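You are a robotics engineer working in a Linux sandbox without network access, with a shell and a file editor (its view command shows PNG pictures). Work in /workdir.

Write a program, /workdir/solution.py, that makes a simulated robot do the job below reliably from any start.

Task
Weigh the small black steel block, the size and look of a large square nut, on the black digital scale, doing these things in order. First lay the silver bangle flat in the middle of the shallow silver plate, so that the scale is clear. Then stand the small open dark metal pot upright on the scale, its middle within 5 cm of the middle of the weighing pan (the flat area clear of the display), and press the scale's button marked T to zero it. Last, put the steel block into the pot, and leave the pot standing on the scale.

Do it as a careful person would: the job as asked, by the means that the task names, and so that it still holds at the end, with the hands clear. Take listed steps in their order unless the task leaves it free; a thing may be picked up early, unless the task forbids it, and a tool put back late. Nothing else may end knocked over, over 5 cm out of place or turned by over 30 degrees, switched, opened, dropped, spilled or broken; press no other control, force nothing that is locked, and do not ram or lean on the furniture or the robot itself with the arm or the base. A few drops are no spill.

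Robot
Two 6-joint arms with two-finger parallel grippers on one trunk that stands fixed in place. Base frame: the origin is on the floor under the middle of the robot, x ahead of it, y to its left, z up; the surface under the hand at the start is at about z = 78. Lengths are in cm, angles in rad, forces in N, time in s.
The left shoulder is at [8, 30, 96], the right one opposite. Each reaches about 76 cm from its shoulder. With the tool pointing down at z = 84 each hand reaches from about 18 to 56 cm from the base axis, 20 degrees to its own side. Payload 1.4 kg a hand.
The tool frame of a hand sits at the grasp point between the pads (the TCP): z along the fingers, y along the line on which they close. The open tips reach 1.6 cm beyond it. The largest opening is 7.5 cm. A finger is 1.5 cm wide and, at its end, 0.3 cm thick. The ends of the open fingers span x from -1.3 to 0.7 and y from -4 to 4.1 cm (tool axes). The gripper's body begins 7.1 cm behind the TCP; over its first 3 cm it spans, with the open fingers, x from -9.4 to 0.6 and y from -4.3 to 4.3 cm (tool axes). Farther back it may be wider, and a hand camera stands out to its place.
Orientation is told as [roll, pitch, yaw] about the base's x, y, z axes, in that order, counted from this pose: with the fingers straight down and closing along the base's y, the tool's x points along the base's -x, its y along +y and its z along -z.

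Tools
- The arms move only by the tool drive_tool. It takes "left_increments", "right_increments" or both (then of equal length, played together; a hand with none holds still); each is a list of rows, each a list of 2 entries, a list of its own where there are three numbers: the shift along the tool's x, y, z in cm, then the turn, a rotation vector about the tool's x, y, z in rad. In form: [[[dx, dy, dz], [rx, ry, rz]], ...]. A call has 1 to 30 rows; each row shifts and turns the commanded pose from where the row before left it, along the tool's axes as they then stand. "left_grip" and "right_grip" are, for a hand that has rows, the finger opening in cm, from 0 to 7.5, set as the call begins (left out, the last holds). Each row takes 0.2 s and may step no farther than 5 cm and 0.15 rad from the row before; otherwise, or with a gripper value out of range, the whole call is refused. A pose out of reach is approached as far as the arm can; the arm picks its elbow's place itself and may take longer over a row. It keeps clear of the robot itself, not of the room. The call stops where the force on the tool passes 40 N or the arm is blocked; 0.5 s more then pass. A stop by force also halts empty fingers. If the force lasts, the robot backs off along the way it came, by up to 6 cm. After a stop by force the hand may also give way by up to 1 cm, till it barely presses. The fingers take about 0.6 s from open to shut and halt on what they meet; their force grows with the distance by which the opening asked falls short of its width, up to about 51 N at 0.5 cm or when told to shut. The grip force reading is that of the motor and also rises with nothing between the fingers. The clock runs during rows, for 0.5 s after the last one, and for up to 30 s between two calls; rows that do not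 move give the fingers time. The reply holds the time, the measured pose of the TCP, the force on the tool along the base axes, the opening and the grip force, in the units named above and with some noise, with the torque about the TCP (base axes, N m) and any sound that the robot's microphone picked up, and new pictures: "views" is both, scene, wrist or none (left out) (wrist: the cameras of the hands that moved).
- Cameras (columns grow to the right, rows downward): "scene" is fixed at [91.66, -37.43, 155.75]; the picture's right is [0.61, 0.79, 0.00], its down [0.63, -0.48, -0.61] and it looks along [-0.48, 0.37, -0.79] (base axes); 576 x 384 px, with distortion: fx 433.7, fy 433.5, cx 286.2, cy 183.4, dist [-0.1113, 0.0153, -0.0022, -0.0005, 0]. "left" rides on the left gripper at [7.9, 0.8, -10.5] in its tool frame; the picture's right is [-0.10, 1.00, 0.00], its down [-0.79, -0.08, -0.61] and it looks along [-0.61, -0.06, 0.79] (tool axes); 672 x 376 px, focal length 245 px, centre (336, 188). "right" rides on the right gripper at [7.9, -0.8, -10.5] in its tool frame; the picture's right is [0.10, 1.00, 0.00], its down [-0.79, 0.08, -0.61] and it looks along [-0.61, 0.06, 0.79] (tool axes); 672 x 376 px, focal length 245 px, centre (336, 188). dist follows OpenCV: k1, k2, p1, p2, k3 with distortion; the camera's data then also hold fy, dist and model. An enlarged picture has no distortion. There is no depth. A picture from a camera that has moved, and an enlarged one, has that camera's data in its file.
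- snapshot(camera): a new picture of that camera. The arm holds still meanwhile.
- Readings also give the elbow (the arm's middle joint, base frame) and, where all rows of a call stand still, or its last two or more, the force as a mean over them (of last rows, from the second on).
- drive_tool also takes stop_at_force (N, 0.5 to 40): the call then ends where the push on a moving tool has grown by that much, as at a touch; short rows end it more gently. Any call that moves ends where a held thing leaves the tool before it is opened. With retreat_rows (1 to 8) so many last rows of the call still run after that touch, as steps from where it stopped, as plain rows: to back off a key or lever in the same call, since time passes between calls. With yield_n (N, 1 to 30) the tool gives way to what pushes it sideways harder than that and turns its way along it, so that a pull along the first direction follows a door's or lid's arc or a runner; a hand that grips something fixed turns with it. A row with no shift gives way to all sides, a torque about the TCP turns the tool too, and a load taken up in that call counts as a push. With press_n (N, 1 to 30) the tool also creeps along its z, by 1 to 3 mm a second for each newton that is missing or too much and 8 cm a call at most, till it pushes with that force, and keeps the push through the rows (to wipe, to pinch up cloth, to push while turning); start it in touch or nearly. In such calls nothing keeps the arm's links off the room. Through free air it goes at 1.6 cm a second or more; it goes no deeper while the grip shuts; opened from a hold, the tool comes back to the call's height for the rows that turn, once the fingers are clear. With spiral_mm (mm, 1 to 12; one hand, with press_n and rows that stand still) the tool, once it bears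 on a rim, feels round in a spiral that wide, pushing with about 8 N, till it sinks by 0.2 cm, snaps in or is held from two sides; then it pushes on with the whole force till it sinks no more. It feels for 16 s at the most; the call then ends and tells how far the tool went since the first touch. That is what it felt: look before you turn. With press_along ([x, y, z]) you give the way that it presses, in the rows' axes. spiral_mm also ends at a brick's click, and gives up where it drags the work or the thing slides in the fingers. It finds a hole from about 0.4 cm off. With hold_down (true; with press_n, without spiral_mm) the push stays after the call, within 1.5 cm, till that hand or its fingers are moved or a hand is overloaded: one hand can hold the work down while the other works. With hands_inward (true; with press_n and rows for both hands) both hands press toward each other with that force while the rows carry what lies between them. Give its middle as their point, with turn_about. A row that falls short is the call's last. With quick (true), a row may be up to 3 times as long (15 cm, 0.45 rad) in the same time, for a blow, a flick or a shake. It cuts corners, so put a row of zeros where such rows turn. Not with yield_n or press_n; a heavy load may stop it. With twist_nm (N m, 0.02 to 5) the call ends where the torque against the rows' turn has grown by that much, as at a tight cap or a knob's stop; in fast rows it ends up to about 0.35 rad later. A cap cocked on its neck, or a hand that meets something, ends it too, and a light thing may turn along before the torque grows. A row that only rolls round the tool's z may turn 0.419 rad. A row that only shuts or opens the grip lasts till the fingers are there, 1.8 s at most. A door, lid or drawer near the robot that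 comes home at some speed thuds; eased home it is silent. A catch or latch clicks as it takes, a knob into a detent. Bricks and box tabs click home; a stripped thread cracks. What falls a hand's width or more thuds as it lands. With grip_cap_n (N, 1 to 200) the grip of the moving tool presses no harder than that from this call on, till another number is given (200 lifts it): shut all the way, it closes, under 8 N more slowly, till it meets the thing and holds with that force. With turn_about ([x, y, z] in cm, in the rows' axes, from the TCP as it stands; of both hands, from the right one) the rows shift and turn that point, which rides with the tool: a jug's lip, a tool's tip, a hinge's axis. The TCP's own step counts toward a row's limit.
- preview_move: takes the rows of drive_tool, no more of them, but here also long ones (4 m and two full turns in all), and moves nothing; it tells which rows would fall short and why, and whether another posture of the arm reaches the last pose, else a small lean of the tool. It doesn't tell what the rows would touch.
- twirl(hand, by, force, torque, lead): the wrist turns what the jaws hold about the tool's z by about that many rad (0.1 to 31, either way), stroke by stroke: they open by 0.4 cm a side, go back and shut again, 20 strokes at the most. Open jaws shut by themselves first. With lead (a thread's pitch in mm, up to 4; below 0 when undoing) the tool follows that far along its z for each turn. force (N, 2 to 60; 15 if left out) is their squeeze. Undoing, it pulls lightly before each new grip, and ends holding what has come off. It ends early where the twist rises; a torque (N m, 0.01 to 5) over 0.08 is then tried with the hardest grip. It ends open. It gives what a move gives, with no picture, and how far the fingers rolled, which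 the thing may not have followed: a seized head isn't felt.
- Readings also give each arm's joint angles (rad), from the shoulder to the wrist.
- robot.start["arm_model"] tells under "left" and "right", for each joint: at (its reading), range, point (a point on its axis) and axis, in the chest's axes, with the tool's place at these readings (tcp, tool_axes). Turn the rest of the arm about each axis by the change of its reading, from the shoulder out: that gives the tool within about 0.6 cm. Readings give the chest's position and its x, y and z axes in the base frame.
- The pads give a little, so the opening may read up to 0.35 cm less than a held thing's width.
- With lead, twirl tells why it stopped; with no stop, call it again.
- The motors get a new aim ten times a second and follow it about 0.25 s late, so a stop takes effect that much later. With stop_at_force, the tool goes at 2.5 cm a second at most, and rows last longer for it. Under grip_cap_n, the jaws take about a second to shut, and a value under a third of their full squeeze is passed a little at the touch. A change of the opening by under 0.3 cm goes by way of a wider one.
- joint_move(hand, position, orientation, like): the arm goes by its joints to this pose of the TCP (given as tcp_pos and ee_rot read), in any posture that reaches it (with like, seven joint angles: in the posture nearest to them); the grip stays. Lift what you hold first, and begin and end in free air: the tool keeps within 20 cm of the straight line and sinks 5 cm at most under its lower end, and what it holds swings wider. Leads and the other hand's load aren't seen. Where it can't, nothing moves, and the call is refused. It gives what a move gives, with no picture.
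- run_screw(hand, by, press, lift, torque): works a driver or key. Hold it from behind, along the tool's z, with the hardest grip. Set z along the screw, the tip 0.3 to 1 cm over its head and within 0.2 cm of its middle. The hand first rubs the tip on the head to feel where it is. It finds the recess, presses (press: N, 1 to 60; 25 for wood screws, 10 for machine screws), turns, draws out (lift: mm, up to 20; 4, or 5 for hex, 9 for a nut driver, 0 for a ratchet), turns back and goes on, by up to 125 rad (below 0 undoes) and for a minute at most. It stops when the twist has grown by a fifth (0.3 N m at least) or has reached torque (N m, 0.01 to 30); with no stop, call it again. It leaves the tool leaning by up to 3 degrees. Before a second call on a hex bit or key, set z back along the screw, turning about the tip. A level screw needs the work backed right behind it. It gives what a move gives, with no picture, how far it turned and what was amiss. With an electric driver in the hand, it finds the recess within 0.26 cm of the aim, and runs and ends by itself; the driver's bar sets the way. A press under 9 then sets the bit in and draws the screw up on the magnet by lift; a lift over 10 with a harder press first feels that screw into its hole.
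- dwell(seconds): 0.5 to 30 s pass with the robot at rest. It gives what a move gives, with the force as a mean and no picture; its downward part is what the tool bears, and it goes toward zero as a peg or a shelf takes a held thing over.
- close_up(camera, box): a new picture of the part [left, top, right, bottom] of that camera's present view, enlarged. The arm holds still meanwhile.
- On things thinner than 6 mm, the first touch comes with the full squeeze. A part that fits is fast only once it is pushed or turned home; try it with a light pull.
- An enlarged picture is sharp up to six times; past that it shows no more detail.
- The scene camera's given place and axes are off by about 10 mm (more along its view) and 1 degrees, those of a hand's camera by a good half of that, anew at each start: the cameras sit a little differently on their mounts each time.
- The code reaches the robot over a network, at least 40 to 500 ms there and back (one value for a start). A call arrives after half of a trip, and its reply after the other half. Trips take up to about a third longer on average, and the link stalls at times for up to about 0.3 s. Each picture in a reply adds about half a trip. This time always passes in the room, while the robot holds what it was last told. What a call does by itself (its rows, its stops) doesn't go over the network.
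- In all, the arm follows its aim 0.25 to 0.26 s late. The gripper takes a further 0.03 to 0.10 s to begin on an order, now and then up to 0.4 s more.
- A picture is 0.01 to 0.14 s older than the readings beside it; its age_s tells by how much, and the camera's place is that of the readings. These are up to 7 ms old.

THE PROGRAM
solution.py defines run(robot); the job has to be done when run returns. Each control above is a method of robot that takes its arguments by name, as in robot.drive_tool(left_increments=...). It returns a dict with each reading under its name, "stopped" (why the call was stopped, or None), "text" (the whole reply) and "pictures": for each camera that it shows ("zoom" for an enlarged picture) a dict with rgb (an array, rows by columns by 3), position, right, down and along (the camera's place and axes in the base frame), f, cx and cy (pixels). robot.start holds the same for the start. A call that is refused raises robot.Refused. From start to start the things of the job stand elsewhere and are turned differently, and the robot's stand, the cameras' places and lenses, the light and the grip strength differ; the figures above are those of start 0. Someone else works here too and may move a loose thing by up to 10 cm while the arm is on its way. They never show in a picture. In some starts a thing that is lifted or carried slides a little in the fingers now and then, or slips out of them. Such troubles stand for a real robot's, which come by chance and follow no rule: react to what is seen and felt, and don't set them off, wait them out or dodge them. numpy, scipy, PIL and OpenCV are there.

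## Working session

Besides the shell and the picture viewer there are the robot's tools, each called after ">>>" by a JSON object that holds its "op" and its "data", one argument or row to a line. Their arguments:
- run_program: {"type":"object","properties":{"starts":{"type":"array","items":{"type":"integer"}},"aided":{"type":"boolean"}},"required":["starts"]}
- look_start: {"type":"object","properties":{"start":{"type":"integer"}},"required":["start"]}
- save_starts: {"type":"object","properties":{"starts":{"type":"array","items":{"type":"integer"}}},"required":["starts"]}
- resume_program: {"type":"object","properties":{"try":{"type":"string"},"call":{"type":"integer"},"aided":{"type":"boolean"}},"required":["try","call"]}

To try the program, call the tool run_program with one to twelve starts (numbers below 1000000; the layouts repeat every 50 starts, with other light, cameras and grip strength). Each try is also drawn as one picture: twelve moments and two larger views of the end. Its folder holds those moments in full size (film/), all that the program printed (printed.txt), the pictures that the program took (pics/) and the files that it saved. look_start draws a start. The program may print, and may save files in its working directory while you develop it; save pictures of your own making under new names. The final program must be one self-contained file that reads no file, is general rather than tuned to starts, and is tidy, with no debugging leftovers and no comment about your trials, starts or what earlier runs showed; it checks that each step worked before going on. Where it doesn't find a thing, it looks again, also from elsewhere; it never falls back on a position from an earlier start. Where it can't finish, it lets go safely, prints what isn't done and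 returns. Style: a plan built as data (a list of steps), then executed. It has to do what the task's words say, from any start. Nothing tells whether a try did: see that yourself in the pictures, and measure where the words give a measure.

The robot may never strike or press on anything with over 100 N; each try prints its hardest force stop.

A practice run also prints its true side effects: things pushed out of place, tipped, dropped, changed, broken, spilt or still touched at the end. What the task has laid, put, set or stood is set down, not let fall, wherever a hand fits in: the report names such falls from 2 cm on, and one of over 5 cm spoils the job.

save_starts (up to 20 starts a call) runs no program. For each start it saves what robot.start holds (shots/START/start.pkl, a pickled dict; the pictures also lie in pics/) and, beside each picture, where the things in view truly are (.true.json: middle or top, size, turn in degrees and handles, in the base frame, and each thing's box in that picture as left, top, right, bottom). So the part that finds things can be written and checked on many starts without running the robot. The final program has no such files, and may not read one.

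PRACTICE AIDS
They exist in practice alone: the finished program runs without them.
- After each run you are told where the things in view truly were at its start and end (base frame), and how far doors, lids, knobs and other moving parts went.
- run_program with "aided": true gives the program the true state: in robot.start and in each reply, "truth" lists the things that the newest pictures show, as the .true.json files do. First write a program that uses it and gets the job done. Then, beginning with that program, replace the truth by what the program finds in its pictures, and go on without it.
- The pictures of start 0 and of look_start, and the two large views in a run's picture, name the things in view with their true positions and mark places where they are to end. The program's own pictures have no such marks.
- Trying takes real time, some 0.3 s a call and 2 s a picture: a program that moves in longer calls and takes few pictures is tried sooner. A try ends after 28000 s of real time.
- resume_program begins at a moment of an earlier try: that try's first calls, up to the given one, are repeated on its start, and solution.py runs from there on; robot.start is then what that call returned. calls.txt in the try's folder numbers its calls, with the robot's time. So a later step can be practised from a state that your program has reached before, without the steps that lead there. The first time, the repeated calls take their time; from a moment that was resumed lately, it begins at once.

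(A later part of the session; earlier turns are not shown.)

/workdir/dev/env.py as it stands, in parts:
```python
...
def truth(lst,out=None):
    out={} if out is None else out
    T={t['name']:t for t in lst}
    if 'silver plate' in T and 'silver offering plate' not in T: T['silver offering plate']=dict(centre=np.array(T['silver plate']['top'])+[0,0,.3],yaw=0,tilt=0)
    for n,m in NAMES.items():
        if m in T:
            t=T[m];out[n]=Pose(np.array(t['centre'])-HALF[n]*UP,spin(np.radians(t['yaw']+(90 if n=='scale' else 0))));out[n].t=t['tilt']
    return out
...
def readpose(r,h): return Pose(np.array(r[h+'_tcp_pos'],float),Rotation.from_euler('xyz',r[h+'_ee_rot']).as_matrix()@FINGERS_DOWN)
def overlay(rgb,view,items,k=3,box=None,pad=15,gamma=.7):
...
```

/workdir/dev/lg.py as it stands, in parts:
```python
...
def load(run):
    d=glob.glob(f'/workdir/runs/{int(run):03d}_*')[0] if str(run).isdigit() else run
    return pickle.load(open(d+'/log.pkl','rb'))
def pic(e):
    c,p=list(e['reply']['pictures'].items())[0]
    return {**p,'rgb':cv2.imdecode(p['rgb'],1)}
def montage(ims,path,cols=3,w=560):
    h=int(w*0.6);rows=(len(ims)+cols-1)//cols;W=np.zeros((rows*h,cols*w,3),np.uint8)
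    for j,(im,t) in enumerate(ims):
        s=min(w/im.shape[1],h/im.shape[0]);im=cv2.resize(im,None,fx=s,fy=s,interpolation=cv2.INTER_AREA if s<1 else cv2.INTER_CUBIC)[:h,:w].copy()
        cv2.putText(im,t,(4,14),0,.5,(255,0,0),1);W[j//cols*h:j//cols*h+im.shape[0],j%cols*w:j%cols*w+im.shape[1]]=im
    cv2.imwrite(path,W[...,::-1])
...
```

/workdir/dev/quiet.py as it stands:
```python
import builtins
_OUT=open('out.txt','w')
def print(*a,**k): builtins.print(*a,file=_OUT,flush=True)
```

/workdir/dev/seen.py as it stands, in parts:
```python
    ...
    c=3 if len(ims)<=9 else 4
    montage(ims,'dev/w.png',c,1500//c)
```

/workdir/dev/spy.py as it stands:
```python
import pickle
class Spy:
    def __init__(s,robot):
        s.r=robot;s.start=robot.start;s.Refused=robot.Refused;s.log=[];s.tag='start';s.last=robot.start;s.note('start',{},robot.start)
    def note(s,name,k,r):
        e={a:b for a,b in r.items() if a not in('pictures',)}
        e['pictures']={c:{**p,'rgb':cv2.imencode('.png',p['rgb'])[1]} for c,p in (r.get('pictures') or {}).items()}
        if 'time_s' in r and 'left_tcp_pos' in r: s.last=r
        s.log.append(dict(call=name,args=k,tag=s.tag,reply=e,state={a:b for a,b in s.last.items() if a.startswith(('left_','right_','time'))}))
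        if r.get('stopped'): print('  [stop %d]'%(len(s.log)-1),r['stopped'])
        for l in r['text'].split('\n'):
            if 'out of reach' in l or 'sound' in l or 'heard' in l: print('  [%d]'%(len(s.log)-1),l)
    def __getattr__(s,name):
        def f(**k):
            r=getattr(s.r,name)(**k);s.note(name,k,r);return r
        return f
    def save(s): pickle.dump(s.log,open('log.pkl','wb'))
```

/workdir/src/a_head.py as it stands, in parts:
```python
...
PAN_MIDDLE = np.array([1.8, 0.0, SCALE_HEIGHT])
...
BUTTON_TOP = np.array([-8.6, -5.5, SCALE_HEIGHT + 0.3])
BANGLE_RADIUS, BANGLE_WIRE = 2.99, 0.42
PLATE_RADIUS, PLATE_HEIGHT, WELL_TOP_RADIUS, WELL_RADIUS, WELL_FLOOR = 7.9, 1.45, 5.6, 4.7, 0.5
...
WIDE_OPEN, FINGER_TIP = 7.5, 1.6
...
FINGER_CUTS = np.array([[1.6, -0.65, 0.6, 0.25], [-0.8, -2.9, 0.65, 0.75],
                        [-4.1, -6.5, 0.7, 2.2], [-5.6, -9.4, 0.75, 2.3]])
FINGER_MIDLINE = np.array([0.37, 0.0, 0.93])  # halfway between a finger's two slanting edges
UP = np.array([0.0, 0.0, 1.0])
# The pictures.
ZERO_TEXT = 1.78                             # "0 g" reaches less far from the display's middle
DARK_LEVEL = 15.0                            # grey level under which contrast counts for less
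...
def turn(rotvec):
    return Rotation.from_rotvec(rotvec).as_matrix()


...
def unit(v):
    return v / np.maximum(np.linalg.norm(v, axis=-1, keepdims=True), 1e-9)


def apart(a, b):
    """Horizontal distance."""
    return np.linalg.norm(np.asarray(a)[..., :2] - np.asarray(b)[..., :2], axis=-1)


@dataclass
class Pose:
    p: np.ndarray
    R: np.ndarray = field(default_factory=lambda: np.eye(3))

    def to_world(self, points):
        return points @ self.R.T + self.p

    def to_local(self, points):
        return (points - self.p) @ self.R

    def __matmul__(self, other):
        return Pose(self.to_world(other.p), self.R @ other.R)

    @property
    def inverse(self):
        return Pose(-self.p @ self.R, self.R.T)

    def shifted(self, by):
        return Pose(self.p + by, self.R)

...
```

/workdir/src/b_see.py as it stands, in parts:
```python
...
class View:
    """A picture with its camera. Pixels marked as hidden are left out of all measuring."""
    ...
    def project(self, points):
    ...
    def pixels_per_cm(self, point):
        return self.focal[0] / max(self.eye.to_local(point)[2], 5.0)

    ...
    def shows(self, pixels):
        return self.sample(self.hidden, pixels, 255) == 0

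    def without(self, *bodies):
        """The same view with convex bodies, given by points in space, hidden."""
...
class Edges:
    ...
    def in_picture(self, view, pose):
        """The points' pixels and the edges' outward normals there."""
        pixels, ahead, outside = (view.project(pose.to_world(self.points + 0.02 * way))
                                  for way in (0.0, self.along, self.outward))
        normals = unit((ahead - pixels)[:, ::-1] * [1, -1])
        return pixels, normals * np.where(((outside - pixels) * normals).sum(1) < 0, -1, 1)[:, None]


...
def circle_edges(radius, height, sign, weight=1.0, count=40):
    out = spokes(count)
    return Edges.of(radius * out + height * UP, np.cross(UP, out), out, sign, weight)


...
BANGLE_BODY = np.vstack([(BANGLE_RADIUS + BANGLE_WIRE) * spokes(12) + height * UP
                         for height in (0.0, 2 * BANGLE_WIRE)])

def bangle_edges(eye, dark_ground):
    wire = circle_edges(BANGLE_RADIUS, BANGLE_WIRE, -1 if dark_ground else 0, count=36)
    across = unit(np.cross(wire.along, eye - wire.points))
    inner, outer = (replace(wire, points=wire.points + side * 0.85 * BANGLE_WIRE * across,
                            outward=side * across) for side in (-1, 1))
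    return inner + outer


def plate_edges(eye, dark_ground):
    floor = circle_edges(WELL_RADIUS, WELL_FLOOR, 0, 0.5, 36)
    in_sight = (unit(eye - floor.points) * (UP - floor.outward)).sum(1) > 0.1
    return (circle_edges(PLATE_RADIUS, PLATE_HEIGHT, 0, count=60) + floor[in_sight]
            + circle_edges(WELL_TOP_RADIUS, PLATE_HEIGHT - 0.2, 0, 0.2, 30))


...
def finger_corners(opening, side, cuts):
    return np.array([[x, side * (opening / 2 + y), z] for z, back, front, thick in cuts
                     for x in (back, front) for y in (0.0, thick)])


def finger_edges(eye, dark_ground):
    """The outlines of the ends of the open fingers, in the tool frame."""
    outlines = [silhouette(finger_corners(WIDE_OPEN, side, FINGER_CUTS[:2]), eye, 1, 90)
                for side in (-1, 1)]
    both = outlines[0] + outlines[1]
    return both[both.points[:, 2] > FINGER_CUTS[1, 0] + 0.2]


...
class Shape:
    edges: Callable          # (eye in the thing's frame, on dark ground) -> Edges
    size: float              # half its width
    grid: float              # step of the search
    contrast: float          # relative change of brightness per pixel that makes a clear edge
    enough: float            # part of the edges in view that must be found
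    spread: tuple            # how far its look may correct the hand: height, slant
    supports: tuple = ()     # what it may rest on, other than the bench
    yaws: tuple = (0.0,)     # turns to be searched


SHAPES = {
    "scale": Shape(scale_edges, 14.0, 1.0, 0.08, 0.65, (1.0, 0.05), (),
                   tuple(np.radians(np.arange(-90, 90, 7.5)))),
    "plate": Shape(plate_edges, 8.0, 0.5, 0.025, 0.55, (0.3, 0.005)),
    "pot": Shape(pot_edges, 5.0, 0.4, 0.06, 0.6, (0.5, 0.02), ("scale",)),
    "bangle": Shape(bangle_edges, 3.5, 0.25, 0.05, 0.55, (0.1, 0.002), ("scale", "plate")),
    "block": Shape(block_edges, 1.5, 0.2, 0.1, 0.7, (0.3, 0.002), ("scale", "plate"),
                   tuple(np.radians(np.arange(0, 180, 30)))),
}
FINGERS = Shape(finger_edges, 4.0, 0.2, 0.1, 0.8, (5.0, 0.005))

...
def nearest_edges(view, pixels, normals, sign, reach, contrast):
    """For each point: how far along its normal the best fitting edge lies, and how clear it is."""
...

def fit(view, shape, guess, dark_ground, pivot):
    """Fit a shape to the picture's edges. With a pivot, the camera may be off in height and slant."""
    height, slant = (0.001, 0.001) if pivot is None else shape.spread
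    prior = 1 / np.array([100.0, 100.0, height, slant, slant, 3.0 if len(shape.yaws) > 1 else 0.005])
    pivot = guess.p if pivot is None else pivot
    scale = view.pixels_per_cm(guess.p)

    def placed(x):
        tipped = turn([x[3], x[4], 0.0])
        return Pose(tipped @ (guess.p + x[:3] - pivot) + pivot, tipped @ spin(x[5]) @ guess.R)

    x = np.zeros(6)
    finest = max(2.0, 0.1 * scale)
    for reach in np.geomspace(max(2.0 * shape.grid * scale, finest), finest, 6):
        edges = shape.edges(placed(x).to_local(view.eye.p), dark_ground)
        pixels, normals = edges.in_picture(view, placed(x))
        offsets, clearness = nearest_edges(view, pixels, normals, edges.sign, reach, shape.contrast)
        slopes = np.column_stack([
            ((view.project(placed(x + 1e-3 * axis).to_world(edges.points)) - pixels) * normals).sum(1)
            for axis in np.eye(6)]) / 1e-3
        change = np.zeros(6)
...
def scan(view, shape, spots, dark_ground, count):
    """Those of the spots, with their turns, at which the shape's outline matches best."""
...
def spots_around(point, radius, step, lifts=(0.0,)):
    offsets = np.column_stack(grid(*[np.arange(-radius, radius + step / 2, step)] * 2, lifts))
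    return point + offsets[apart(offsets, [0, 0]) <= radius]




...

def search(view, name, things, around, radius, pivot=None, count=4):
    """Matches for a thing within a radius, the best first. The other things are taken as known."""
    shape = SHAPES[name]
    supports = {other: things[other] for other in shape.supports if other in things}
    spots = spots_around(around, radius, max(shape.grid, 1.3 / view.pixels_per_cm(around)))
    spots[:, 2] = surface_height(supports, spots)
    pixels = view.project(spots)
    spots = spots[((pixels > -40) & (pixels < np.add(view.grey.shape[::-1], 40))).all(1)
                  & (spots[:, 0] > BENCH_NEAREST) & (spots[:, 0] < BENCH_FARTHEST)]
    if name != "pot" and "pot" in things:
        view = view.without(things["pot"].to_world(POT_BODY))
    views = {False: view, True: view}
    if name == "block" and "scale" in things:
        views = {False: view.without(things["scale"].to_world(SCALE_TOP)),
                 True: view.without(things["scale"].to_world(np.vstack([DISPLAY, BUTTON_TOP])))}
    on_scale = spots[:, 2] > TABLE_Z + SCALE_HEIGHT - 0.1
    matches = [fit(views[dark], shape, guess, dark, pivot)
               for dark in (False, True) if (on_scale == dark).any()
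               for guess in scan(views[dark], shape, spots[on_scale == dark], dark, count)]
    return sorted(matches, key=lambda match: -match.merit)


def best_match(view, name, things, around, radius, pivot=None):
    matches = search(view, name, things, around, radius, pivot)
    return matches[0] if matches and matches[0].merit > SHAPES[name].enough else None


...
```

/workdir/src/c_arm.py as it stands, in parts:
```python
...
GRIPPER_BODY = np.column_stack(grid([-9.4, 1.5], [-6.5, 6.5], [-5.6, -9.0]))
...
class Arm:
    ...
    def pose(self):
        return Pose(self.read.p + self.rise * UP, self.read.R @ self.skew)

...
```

```bash
cd /workdir && for s in 0 2 11 13; do echo == $s; grep "RESULT\|mount\|Setb\|Error" runs/007_start$s/out.txt; done; head -24 runs/007_start11/out.txt
```

```text
== 0
  mount left [  8.25   0.89 -11.11] calls 3
RESULT left tilt 0 r 49 lowest tip over pan 0.47 read 0.29
RESULT left tilt 20 r 48 lowest tip over pan 0.40 read -0.03
RESULT left tilt 40 r 48 lowest tip over pan 0.35 read -0.37
  mount right [  8.51  -0.56 -11.18] calls 3
RESULT right tilt 0 r 41 lowest tip over pan 0.24 read 0.07
RESULT right tilt 20 r 40 lowest tip over pan 0.28 read -0.27
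RESULT right tilt 40 r 40 lowest tip over pan 0.15 read -0.62
== 2
  mount left [ 8.04  0.65 -9.98] calls 3
RESULT left tilt 0 r 40 lowest tip over pan 0.29 read 0.22
RESULT left tilt 20 r 39 lowest tip over pan 0.33 read 0.13
RESULT left tilt 40 r 39 lowest tip over pan 0.23 read 0.12
  mount right [  8.66  -0.7  -10.82] calls 3
RESULT right tilt 0 r 32 lowest tip over pan 0.32 read 0.05
RESULT right tilt 20 r 32 lowest tip over pan 0.43 read -0.46
RESULT right tilt 40 r 32 lowest tip over pan 0.34 read -0.97
== 11
  mount left [  7.97   1.16 -10.65] calls 3
RESULT left tilt 0 r 49 lowest tip over pan 0.47 read 0.42
RESULT left tilt 20 r 49 lowest tip over pan 0.67 read 0.98
RESULT left tilt 40 r 49 lowest tip over pan 0.31 read 1.09
  mount right [  8.37  -0.72 -10.71] calls 3
RESULT right tilt 0 r 50 lowest tip over pan 0.59 read 0.08
RESULT right tilt 20 r 49 lowest tip over pan 0.29 read -0.16
RESULT right tilt 40 r 49 lowest tip over pan 0.05 read -0.47
== 13
  mount left [ 7.87  0.51 -9.81] calls 3
RESULT left tilt 0 r 38 lowest tip over pan 0.49 read 0.13
RESULT left tilt 20 r 38 lowest tip over pan 0.42 read 0.16
RESULT left tilt 40 r 38 lowest tip over pan 0.34 read 0.25
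  mount right [  8.35  -0.56 -10.95] calls 3
RESULT right tilt 0 r 30 lowest tip over pan 0.23 read 0.06
RESULT right tilt 20 r 30 lowest tip over pan 0.35 read 0.01
Setback right arm: out of reach
  mount left [  7.97   1.16 -10.65] calls 3
  [7] left   scale  m0.47 v0.74 n0.34 err [-2.54 -0.5   0.  ] lift -0.39 slant [-1.  -1.8] MISS
  [9] left   scale  m0.88 v0.92 n0.48 err [ 0.04 -0.63  0.  ] lift 0.26 slant [-3.9 -2.2] 
  [12] left   scale  m0.92 v0.78 n0.55 err [ 0.78 -0.16  0.  ] lift -0.31 slant [-2.7  1.8] 
  [20] left   scale  m0.92 v0.64 n0.30 err [ 0.73 -0.13  0.  ] lift 0.06 slant [-0.   0.2] 
  [27] feel True [-0.09  0.02  0.42] rise -0.01
  [28] left   scale  m0.92 v0.64 n0.45 err [ 0.6 -0.2  0. ] lift -0.04 slant [0.1 0. ] 
RESULT left tilt 0 r 49 lowest tip over pan 0.47 read 0.42
  [31] left   scale  m0.87 v0.77 n0.28 err [ 0.21 -0.47  0.  ] lift 0.31 slant [-0.7 -2.9] 
  [33] left   scale  m0.89 v0.76 n0.32 err [ 0.17 -0.53  0.  ] lift 0.04 slant [-0.3 -0.1] 
  [43] feel True [-0.06 -0.    0.68] rise -0.32
  [44] left   scale  m0.89 v0.75 n0.43 err [ 0.19 -0.48  0.  ] lift 0.00 slant [-0.   0.1] 
RESULT left tilt 20 r 49 lowest tip over pan 0.67 read 0.98
  [47] left   scale  m0.91 v0.89 n0.54 err [ 0.13 -0.53  0.  ] lift 0.47 slant [-1.7  0.8] 
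  [50] left   scale  m0.90 v0.88 n0.39 err [ 0.24 -0.36  0.  ] lift -0.05 slant [-0.1  0.2] 
  [60] feel True [ 0.18 -0.16  0.32] rise -0.74
  [61] left   scale  m0.89 v0.84 n0.45 err [ 0.21 -0.57  0.  ] lift 0.01 slant [-0.1  0. ] 
RESULT left tilt 40 r 49 lowest tip over pan 0.31 read 1.09
  mount right [  8.37  -0.72 -10.71] calls 3
  [68] right  scale  m0.97 v0.89 n0.43 err [0.24 0.14 0.  ] lift -0.49 slant [-2.2  1.2] 
  [71] right  scale  m0.45 v0.72 n0.31 err [2.28 1.51 0.  ] lift 0.27 slant [-1.1  1.7] MISS
  [74] right  scale  m0.57 v0.46 n0.19 err [2.31 1.74 0.  ] lift 0.20 slant [-1.7  1.3] MISS
  [83] feel True [0.07 0.   0.6 ] rise 0.49
  [84] right  scale  m0.41 v0.58 n0.40 err [-0.69 -2.08  0.  ] lift -0.30 slant [ 2.6 -1.6] MISS
```

```bash
cd /workdir && python3 - <<'E'
s=open('src/a_head.py').read()
s=s.replace("FINGER_MIDLINE =","SEEN_FINGER_CUTS = FINGER_CUTS - [0.3, 0.0, 0.0, 0.0]    # their outline ends short of the touch\nFINGER_MIDLINE =")
s=s.replace("ZERO_TEXT =","DETAIL = 11.0                                # pixels per cm in enlarged pictures\nZERO_TEXT =")
open('src/a_head.py','w').write(s)
s=open('src/b_see.py').read()
s=s.replace("finger_corners(WIDE_OPEN, side, FINGER_CUTS[:2])","finger_corners(WIDE_OPEN, side, SEEN_FINGER_CUTS[:2])").replace("> FINGER_CUTS[1, 0] + 0.2","> SEEN_FINGER_CUTS[1, 0] + 0.2")
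s=s.replace('''def fit(view, shape, guess, dark_ground, pivot):
    """Fit a shape to the picture's edges. With a pivot, the camera may be off in height and slant."""
    height, slant = (0.001, 0.001) if pivot is None else shape.spread
    prior = 1 / np.array([100.0, 100.0, height, slant, slant, 3.0 if len(shape.yaws) > 1 else 0.005])
    pivot = guess.p if pivot is None else pivot
''','''@dataclass
class Doubt:
    """How far off the camera may be: in height, and in slant about a pivot."""
    height: float = 0.001
    slant: float = 0.001
    pivot: np.ndarray = None

    @property
    def lifts(self):
        return np.arange(-2, 3) * self.height if self.height > 0.3 else np.zeros(1)


def fit(view, shape, guess, lift, dark_ground, doubt):
    """Fit a shape to the picture's edges."""
    spin_doubt = 3.0 if len(shape.yaws) > 1 else 0.005
    prior = 1 / np.array([100.0, 100.0, doubt.height, doubt.slant, doubt.slant, spin_doubt])
    pivot = guess.p if doubt.pivot is None else doubt.pivot
''')
s=s.replace("    x = np.zeros(6)\n    finest","    x = np.array([0.0, 0.0, lift, 0.0, 0.0, 0.0])\n    finest")
s=s.replace('''    spread: tuple            # how far its look may correct the hand: height, slant
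''','''    slant: float             # how far its look may correct the slant of the hand
''')
s=s.replace("0.65, (1.0, 0.05), (),","0.65, 0.05, (),").replace("0.55, (0.3, 0.005))","0.55, 0.03)").replace('0.6, (0.5, 0.02), ("scale",))','0.6, 0.03, ("scale",))').replace("0.55, (0.1, 0.002), (","0.55, 0.005, (").replace("0.7, (0.3, 0.002), (","0.7, 0.002, (").replace("0.8, (5.0, 0.005))","0.8, 0.005)")
s=s.replace('''def search(view, name, things, around, radius, pivot=None, count=4):''','''def search(view, name, things, around, radius, doubt=Doubt(), count=4):''')
s=s.replace('''    matches = [fit(views[dark], shape, guess, dark, pivot)
               for dark in (False, True) if (on_scale == dark).any()
               for guess in scan(views[dark], shape, spots[on_scale == dark], dark, count)]
''','''    matches = [fit(views[dark], shape, guess.shifted(-lift * UP), lift, dark, doubt)
               for dark in (False, True) if (on_scale == dark).any() for lift in doubt.lifts
               for guess in scan(views[dark], shape, spots[on_scale == dark] + lift * UP, dark, count)]
''')
s=s.replace('''def best_match(view, name, things, around, radius, pivot=None):
    matches = search(view, name, things, around, radius, pivot)
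''','''def best_match(view, name, things, around, radius, doubt=Doubt()):
    matches = search(view, name, things, around, radius, doubt, 2)
''')
open('src/b_see.py','w').write(s)
E
cat > dev/data.py <<'E'
from env import *
# collects pictures with truth -> dev/data.pkl ; hand views levelled on the scale where it is seen
import os
def mount(p,tool):
    v=View(p);v.eye=tool.inverse@v.eye
    sp=spots_around(np.zeros(3),2,.2,np.arange(-2,2.1,.2))
    m=max((fit(v,FINGERS,q,0,False,Doubt(5,.005)) for q in scan(v,FINGERS,sp,False,3)),key=lambda m:m.merit)
    return m.merit,m.apparent.inverse@v.eye
D=[]
for r in sorted(glob.glob('runs/00[4-6]_*')):
    L=load(r);cam={};T={};truth(L[0]['reply']['truth'],T)
    for i,e in enumerate(L):
        if 'truth' in e['reply']: truth(e['reply']['truth'],T)
        if not e['reply']['pictures'] or not i: continue
        c=list(e['reply']['pictures'])[0];p=pic(e)
        tag=e['tag'] if 'seen' not in e else 'seen_'+e['seen'][0]['name']
        if c in('left','right'):
            tool=readpose(e['state'],c)
            if c not in cam:
                if tag in('park','start'):
                    m,k=mount(p,tool)
                    if m>.8: cam[c]=k
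                continue
            v=View(p);v.eye=tool@cam[c]
            v=v.without(*[tool.to_world(b) for b in [finger_corners(e['state'][c+'_grip_width'],s,SEEN_FINGER_CUTS) for s in(-1,1)]+[GRIPPER_BODY]])
            D.append(dict(run=r[5:],i=i,tag=tag,cam=c,eye=(v.eye.p,v.eye.R),hidden=cv2.imencode('.png',v.hidden)[1],pic=e['reply']['pictures'][c],tool=tool.p,T={k:(q.p,q.R) for k,q in T.items()}))
        elif c=='zoom':
            D.append(dict(run=r[5:],i=i,tag=tag,cam=c,pic=e['reply']['pictures'][c],T={k:(q.p,q.R) for k,q in T.items()}))
pickle.dump(D,open('dev/data.pkl','wb'));print(len(D))
E
python3 dev/data.py
cat >> dev/env.py <<'E'
def dview(d):
    p={**d['pic'],'rgb':cv2.imdecode(d['pic']['rgb'],1)};T={k:Pose(*q) for k,q in d['T'].items()}
    if d['cam']=='zoom':
        k=min(1,DETAIL/View(p).pixels_per_cm(T['scale'].p));p={**p,'rgb':cv2.resize(p['rgb'],None,fx=k,fy=k,interpolation=cv2.INTER_AREA),'f':p['f']*k,'cx':p['cx']*k,'cy':p['cy']*k};v=View(p)
    else: v=View(p);v.eye=Pose(*d['eye']);v.hidden=cv2.imdecode(d['hidden'],0)
    return p,v,T
def level(v,m,pivot):
    v=copy(v);Q=turn(-m.slant);v.eye=Pose(Q@(v.eye.p-pivot)+pivot-m.lift*UP,Q@v.eye.R);return v
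E
cat > dev/t.py <<'E'
from env import *
from scipy.optimize import minimize
D=pickle.load(open('dev/data.pkl','rb'));S=[]
for d in D:
    if d['cam']!='zoom' and d['tag'] in('bangle_high','bangle_low','seen_bangle','seen_scale'):
        p,v,T=dview(d)
        if np.linalg.norm(T['bangle'].p-T['scale'].to_world(PAN_MIDDLE))>.2: continue
        t=time.time();m=best_match(v,'scale',{},T['scale'].p,4,Doubt(.8,.05,d['tool']))
        if m is None: print('miss',d['run'],d['i'],d['tag']);continue
        v=level(v,m,d['tool']);B=Pose(m.pose.to_world(PAN_MIDDLE))
        if v.shows(v.project(B.to_world(BANGLE_BODY))).mean()<.7: continue
        S.append((d['run'],d['i'],p,v,B))
print(len(S),time.time()-t)
pickle.dump([(a,b,p,(v.eye.p,v.eye.R),v.hidden,B.p) for a,b,p,v,B in S],open('dev/bangle.pkl','wb'))
E
python3 dev/t.py
```

```text
473
miss 006_start9 71 seen_bangle
43 3.234755277633667
```

```bash
cd /workdir && cat > dev/t.py <<'E'
from env import *
from scipy.optimize import minimize
S=[]
for a,b,p,eye,hid,B in pickle.load(open('dev/bangle.pkl','rb')):
    v=View(p);v.eye=Pose(*eye);v.hidden=hid;S.append((a,b,p,v,Pose(B)))
def model(R,a,b,h):
    def edges(eye,dark):
        wire=circle_edges(R,h,-1 if dark else 0,count=36)
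        sight=unit(eye-wire.points);across=unit(np.cross(wire.along,sight))
        k=np.array([a,a,b]);off=k*unit(k*across)
        inner,outer=(replace(wire,points=wire.points+s*off,outward=s*across) for s in(-1,1))
        return inner[np.abs((wire.along*sight).sum(1))<.8]+outer
    return edges
def score(x):
    f=model(*x);tot=0
    for _,_,p,v,B in S:
        e=f(B.to_local(v.eye.p),True);px,n=e.in_picture(v,B);o,c=nearest_edges(v,px,n,e.sign,3,.05)
        tot+=(c*np.exp(-(o/1.5)**2)).sum()/v.shows(px).sum()
    return -tot/len(S)
r=minimize(score,[3,.36,.3,.4],method='Nelder-Mead',options=dict(maxfev=150,initial_simplex=np.array([3,.36,.3,.4])+np.vstack([np.zeros(4),.08*np.eye(4)])))
print(r.x,r.fun,score([2.99,.357,.357,.42]))
sh=SHAPES['bangle'];sh.edges=model(*r.x);ims=[];E=[]
for a,b,p,v,B in S:
    M=search(v,'bangle',{'scale':Pose(B.p-PAN_MIDDLE)},B.p,13);m=M[0];el=np.degrees(np.arcsin(unit(v.eye.p-B.p)[2]))
    o=max([q.merit for q in M if apart(q.pose.p,m.pose.p)>.8]+[0]);d=unit((B.p-v.eye.p)*[1,1,0])
    E.append((el,(m.pose.p-B.p)@d,(m.pose.p-B.p)@np.cross(UP,d),m.merit,o))
    if m.merit<.7 or abs(E[-1][1])>.3: ims.append((overlay(p['rgb'],v,[('bangle',m.apparent,True)]),f'{a} {b} {m.merit:.2f}'))
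print(np.array(sorted(E))[::2]);montage(ims[:12],'dev/w.png',4,375)
E
python3 dev/t.py
```

```text
[2.94 0.29 0.12 0.59] -0.743520033235076 -0.5309877385604088
[[15.73 -0.17  0.18  0.87  0.59]
 [19.2  -0.1   0.06  0.85  0.53]
 [19.52 -0.14  0.19  0.83  0.62]
 [19.73 -0.05  0.07  0.84  0.54]
 [20.75 -0.02  0.06  0.81  0.55]
 [21.03 -0.01  0.08  0.84  0.56]
 [21.93  0.    0.07  0.87  0.49]
 [23.91  0.01  0.06  0.85  0.47]
 [29.08 -0.08  0.09  0.91  0.44]
 [29.52  0.01  0.03  0.74  0.57]
 [31.65 -0.06  0.02  0.98  0.45]
 [32.79 -0.05  0.01  0.99  0.43]
 [34.84  0.06  0.04  0.83  0.51]
 [37.07  0.01  0.06  0.65  0.54]
 [37.15  0.06  0.05  0.77  0.53]
 [37.44  0.07  0.04  0.74  0.52]
 [42.74  0.04  0.05  0.69  0.38]
 [48.13  0.05  0.03  0.89  0.33]
 [52.02  0.08  0.    0.94  0.32]
 [53.18  0.08  0.01  0.96  0.29]
 [56.39  0.04 -0.01  0.91  0.34]
 [59.58  0.07  0.03  0.88  0.3 ]]
```

```bash
cd /workdir && python3 - <<'E'
s=open('src/b_see.py').read()
a=s.index('def bangle_edges');b=s.index('def plate_edges')
s=s[:a]+'''def bangle_edges(eye, dark_ground):
    """The edges of the bright upper side of the wire. Its lower side mirrors the ground."""
    wire = circle_edges(BANGLE_RADIUS, 0.59, -1 if dark_ground else 0, count=36)
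    sight = unit(eye - wire.points)
    across = unit(np.cross(wire.along, sight))
    half = np.array([0.29, 0.29, 0.12])
    inner, outer = (replace(wire, points=wire.points + side * half * unit(half * across),
                            outward=side * across) for side in (-1, 1))
    return outer + inner[np.abs((wire.along * sight).sum(1)) < 0.8]


'''+s[b:]
open('src/b_see.py','w').write(s)
E
sed -i 's/BANGLE_RADIUS, BANGLE_WIRE = 2.99, 0.42/BANGLE_RADIUS, BANGLE_WIRE = 2.95, 0.4/' src/a_head.py
cat > dev/t.py <<'E'
from env import *
from scipy.optimize import minimize
D=pickle.load(open('dev/data.pkl','rb'));S=[];seen=set()
for d in D:
    if d['tag'] in('bangle_over','bangle_left','bangle_donez','seen_plate') or (d['tag']=='seen_bangle' and d['cam']!='zoom' and d['run']=='006_start9' and 130<d['i']<141):
        p,v,T=dview(d);key=(d['run'],d['tag'],d['cam'])
        if 'plate' not in T or (key in seen and d['cam']=='zoom'): continue
        db=Doubt() if d['cam']=='zoom' else Doubt(.8,.05,d['tool'])
        m=search(v,'plate',{},T['plate'].p,5,db,2)
        if not m or m[0].merit<.55: print('miss',key,d['i'],m and m[0].merit);continue
        seen.add(key);S.append((d,p,v,T,m[0],db))
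print(len(S))
def model(R,r1,h1,r2,h2):
    def edges(eye,dark):
        floor=circle_edges(r1,h1,0,.5,36);ins=(unit(eye-floor.points)*(UP-floor.outward)).sum(1)>.1
        return circle_edges(R,1.5,0,count=60)+floor[ins]+circle_edges(r2,h2,0,.3,30)
    return edges
sh=SHAPES['plate']
def score(x):
    sh.edges=model(*x);return -np.mean([fit(v,sh,m.pose,m.lift,False,db).found for d,p,v,T,m,db in S])
x0=np.array([7.9,4.7,.5,5.4,1.1])
r=minimize(score,x0,method='Nelder-Mead',options=dict(maxfev=120,initial_simplex=x0+np.vstack([np.zeros(5),.15*np.eye(5)])))
print(r.x,r.fun);sh.edges=model(*r.x);ims=[];B=[]
for d,p,v,T,m,db in S:
    m=fit(v,sh,m.pose,m.lift,False,db)
    if apart(T['bangle'].p,T['plate'].p)<2 and d['tag']!='bangle_over':
        w=level(v,m,d['tool']) if d['cam']!='zoom' else v
        P=Pose((m.pose.p+T['bangle'].p-T['plate'].p)*[1,1,0]+78.5*UP)
        ims.append((overlay(p['rgb'],w,[('bangle',P,False)],gamma=1.5),d['run']+d['tag']));B.append((d['run'],d['i'],p,(w.eye.p,w.eye.R),w.hidden,P.p,m.pose.p))
print(np.round([fit(v,sh,m.pose,m.lift,False,db).found for d,p,v,T,m,db in S],2))
pickle.dump(B,open('dev/bangle2.pkl','wb'));montage(ims[:20],'dev/w.png',5,330)
E
python3 dev/t.py
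```

```text
miss ('005_start5', 'bangle_donez', 'zoom') 36 0.5169091199009184
27
[7.94 4.74 0.79 5.65 1.17] -0.8314360860930979
[0.83 0.85 0.93 0.89 0.8  0.58 0.87 0.83 0.81 0.93 0.9  0.75 0.82 0.85 0.91 0.84 0.84 0.71 0.93 0.71 0.9  0.74 0.81 0.87 0.86 0.82 0.86]
```

View /workdir/dev/w.png

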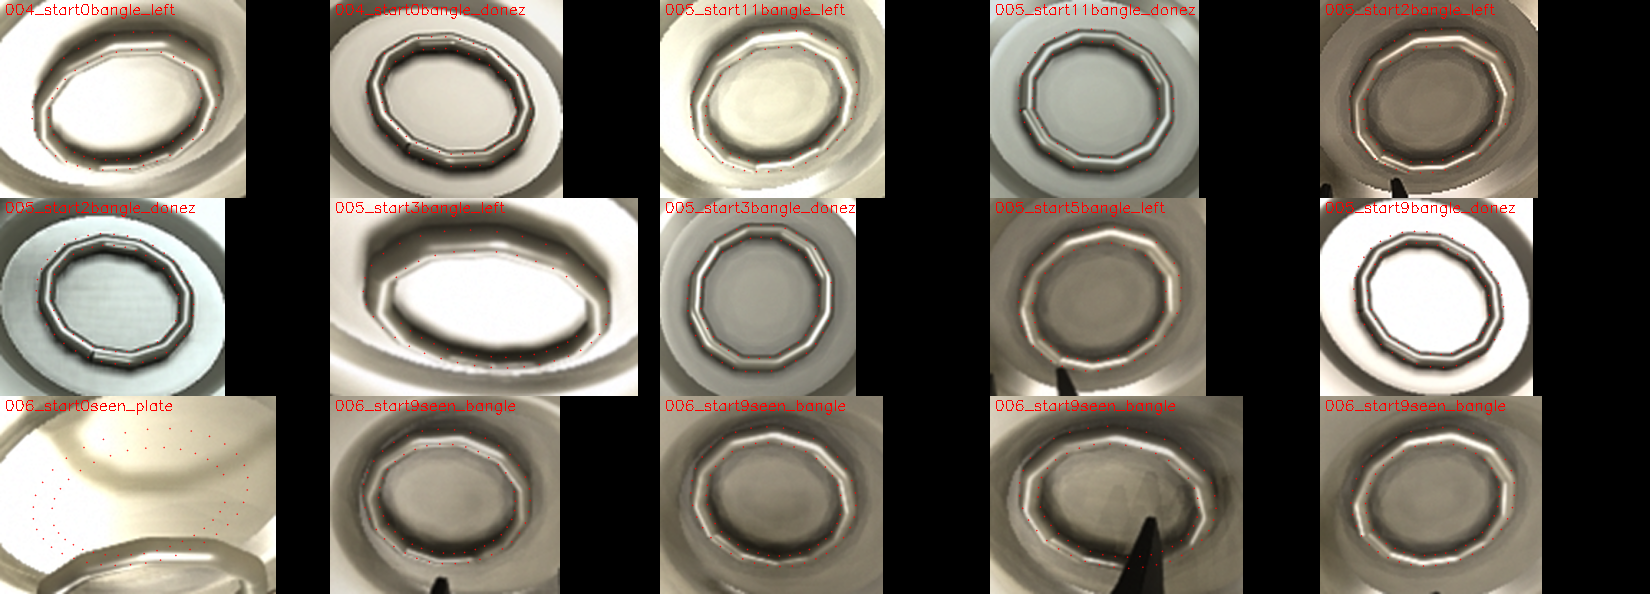

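```bash
cd /workdir && ls -la . src dev runs && cat src/a_head.py && cat dev/build.sh
```

```text
.:
total 96
drwxr-xr-x  8 agent agent  4096 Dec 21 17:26 .
drwxr-xr-x 22 root  root   4096 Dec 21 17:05 ..
drwxr-xr-x  2 agent agent  4096 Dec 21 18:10 dev
drwxr-xr-x  2 agent agent  4096 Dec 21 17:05 pics
drwxr-xr-x 18 agent agent  4096 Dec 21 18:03 runs
drwxr-xr-x 22 agent agent  4096 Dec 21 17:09 shots
-rw-r--r--  1 agent agent 59300 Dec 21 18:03 solution.py
drwxr-xr-x  2 agent agent  4096 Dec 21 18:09 src
drwxr-xr-x  3 agent agent  4096 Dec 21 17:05 start0

dev:
total 194696
drwxr-xr-x 2 agent agent      4096 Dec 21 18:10 .
drwxr-xr-x 8 agent agent      4096 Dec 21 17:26 ..
-rw-r--r-- 1 agent agent      7127 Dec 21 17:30 aided_job.py
-rw-r--r-- 1 agent agent  43488065 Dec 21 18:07 bangle.pkl
-rw-r--r-- 1 agent agent  13234339 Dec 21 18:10 bangle2.pkl
-rwxr-xr-x 1 agent agent       415 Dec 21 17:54 build.sh
-rw-r--r-- 1 agent agent       497 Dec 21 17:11 cams.py
-rw-r--r-- 1 agent agent 132618124 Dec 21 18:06 data.pkl
-rw-r--r-- 1 agent agent      1614 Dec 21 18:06 data.py
-rw-r--r-- 1 agent agent      2485 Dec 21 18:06 env.py
-rw-r--r-- 1 agent agent      1255 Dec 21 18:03 exp1.py
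-rw-r--r-- 1 agent agent       695 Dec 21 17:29 jl.py
-rw-r--r-- 1 agent agent      1281 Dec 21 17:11 kin.py
-rw-r--r-- 1 agent agent      1595 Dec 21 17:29 lg.py
-rw-r--r-- 1 agent agent   3283905 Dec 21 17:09 m0.png
-rw-r--r-- 1 agent agent   2123318 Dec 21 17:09 m1.png
-rw-r--r-- 1 agent agent      3827 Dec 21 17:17 pnp.py
-rw-r--r-- 1 agent agent      1891 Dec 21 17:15 probe_lib.py
-rw-r--r-- 1 agent agent       100 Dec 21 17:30 quiet.py
-rw-r--r-- 1 agent agent      1251 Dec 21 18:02 seen.py
-rw-r--r-- 1 agent agent       999 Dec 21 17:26 spy.py
-rw-r--r-- 1 agent agent      1881 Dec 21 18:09 t.py
-rw-r--r-- 1 agent agent       702 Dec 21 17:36 t_fing.py
-rw-r--r-- 1 agent agent      1161 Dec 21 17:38 t_scene.py
-rw-r--r-- 1 agent agent      2267 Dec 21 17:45 t_wrist.py
-rw-r--r-- 1 agent agent       642 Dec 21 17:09 tab.py
-rw-r--r-- 1 agent agent      2818 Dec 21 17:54 trace.py
-rw-r--r-- 1 agent agent       716 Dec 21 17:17 v.py
-rw-r--r-- 1 agent agent   1039918 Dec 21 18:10 w.png
-rw-r--r-- 1 agent agent   1002772 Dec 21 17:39 w1.png
-rw-r--r-- 1 agent agent   2461926 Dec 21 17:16 w2.png

runs:
total 72
drwxr-xr-x 18 agent agent 4096 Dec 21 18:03 .
drwxr-xr-x  8 agent agent 4096 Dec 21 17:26 ..
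drwxr-xr-x  4 agent agent 4096 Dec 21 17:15 002_start0
drwxr-xr-x  4 agent agent 4096 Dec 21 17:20 003_start0
drwxr-xr-x  4 agent agent 4096 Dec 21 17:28 004_start0
drwxr-xr-x  4 agent agent 4096 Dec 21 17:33 005_start1
drwxr-xr-x  4 agent agent 4096 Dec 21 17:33 005_start11
drwxr-xr-x  4 agent agent 4096 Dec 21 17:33 005_start2
drwxr-xr-x  4 agent agent 4096 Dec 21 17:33 005_start3
drwxr-xr-x  4 agent agent 4096 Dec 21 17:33 005_start5
drwxr-xr-x  4 agent agent 4096 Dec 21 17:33 005_start9
drwxr-xr-x  4 agent agent 4096 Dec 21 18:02 006_start0
drwxr-xr-x  4 agent agent 4096 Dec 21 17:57 006_start3
drwxr-xr-x  4 agent agent 4096 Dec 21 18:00 006_start9
drwxr-xr-x  4 agent agent 4096 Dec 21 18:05 007_start0
drwxr-xr-x  4 agent agent 4096 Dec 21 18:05 007_start11
drwxr-xr-x  4 agent agent 4096 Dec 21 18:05 007_start13
drwxr-xr-x  4 agent agent 4096 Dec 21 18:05 007_start2

src:
total 68
drwxr-xr-x 2 agent agent  4096 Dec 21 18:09 .
drwxr-xr-x 8 agent agent  4096 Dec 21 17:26 ..
-rw-r--r-- 1 agent agent  3770 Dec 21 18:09 a_head.py
-rw-r--r-- 1 agent agent 19018 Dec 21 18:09 b_see.py
-rw-r--r-- 1 agent agent  8996 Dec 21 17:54 c_arm.py
-rw-r--r-- 1 agent agent 23020 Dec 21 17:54 d_job.py
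"""Weigh the steel block: bangle into the plate, pot onto the scale, tare, block into the pot.

The fixed camera finds things roughly and judges the result of each step. The camera on the
working hand then measures them against its own fingertips. Heights are found by touch.
Lengths are in cm, angles in rad.
"""
from collections import Counter
from copy import copy
from dataclasses import dataclass, field, replace
from typing import Callable

import cv2
import numpy as np
from scipy import ndimage
from scipy.spatial.transform import Rotation

# The things. Each has its own frame, with the origin under its middle.
TABLE_Z = 78.0
BENCH_MIDDLE, BENCH_RADIUS = np.array([30.0, 0.0, TABLE_Z]), 58.0    # where things are looked for
BENCH_NEAREST, BENCH_FARTHEST = 12.0, 80.0
SCALE_HALF, SCALE_CORNER, SCALE_HEIGHT = np.array([11.0, 8.5]), 2.0, 1.8
PAN_MIDDLE = np.array([1.8, 0.0, SCALE_HEIGHT])
DISPLAY_MIDDLE, DISPLAY_HALF = np.array([-8.6, 0.0, SCALE_HEIGHT]), np.array([1.22, 3.03])
BUTTON_TOP = np.array([-8.6, -5.5, SCALE_HEIGHT + 0.3])
BANGLE_RADIUS, BANGLE_WIRE = 2.95, 0.4
PLATE_RADIUS, PLATE_HEIGHT, WELL_TOP_RADIUS, WELL_RADIUS, WELL_FLOOR = 7.9, 1.45, 5.6, 4.7, 0.5
POT_RADIUS, POT_HEIGHT, POT_WALL, POT_FLOOR = 3.25, 5.45, 0.18, 0.4
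BLOCK_HALF = np.array([1.15, 0.95, 0.8])

# The robot.
FINGERS_DOWN = np.diag([-1.0, 1.0, -1.0])
WIDE_OPEN, FINGER_TIP = 7.5, 1.6
UPPER_ARM, FOREARM, WRIST_LINK, SHOULDER_OFFSET, FOREARM_CRANK = 26.4, 25.23, 7.41, 2.0, 0.24
WRIST_IN_TOOL = np.array([-4.41, 0.0, -16.62])
CAMERA_IN_TOOL, CAMERA_BULK = np.array([8.5, 0.0, -11.3]), 2.6
# Cuts across a finger: tool z, least and greatest tool x, thickness.
FINGER_CUTS = np.array([[1.6, -0.65, 0.6, 0.25], [-0.8, -2.9, 0.65, 0.75],
                        [-4.1, -6.5, 0.7, 2.2], [-5.6, -9.4, 0.75, 2.3]])
SEEN_FINGER_CUTS = FINGER_CUTS - [0.3, 0.0, 0.0, 0.0]    # their outline ends short of the touch
FINGER_MIDLINE = np.array([0.37, 0.0, 0.93])  # halfway between a finger's two slanting edges
UP = np.array([0.0, 0.0, 1.0])

# The pictures.
DETAIL = 11.0                                # pixels per cm in enlarged pictures
ZERO_TEXT = 1.78                             # "0 g" reaches less far from the display's middle
DARK_LEVEL = 15.0                            # grey level under which contrast counts for less


class Setback(Exception):
    """An attempt went wrong in a way that a new attempt may put right."""


def spin(angle):
    """Rotation about the vertical."""
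    return Rotation.from_rotvec(np.multiply.outer(angle, UP)).as_matrix()


def turn(rotvec):
    return Rotation.from_rotvec(rotvec).as_matrix()


def rotvec(matrix):
    return Rotation.from_matrix(matrix).as_rotvec()


def unit(v):
    return v / np.maximum(np.linalg.norm(v, axis=-1, keepdims=True), 1e-9)


def apart(a, b):
    """Horizontal distance."""
    return np.linalg.norm(np.asarray(a)[..., :2] - np.asarray(b)[..., :2], axis=-1)


@dataclass
class Pose:
    p: np.ndarray
    R: np.ndarray = field(default_factory=lambda: np.eye(3))

    def to_world(self, points):
        return points @ self.R.T + self.p

    def to_local(self, points):
        return (points - self.p) @ self.R

    def __matmul__(self, other):
        return Pose(self.to_world(other.p), self.R @ other.R)

    @property
    def inverse(self):
        return Pose(-self.p @ self.R, self.R.T)

    def shifted(self, by):
        return Pose(self.p + by, self.R)

    def toward(self, other, part):
        return Pose(self.p + part * (other.p - self.p),
                    self.R @ turn(part * rotvec(self.R.T @ other.R)))

    @property
    def yaw(self):
        return np.arctan2(self.R[1, 0], self.R[0, 0])

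    @property
    def tilt(self):
        return np.arccos(np.clip(self.R[2, 2], -1.0, 1.0))


#!/bin/bash
# build.sh dev|final
cd /workdir
python3 - "$1" <<'P'
import sys,glob
parts=[open(f).read().strip('\n') for f in sorted(glob.glob('src/*.py'))]
s='\n\n\n'.join(parts)+'\n'
if sys.argv[1]!='final':
    s+='\n'+''.join(open('dev/'+f).read() for f in ['quiet.py','spy.py']+([sys.argv[1]+'.py'] if sys.argv[1]!='dev' else [])+['trace.py'])
open('solution.py','w').write(s)
compile(s,'solution.py','exec')
P
```

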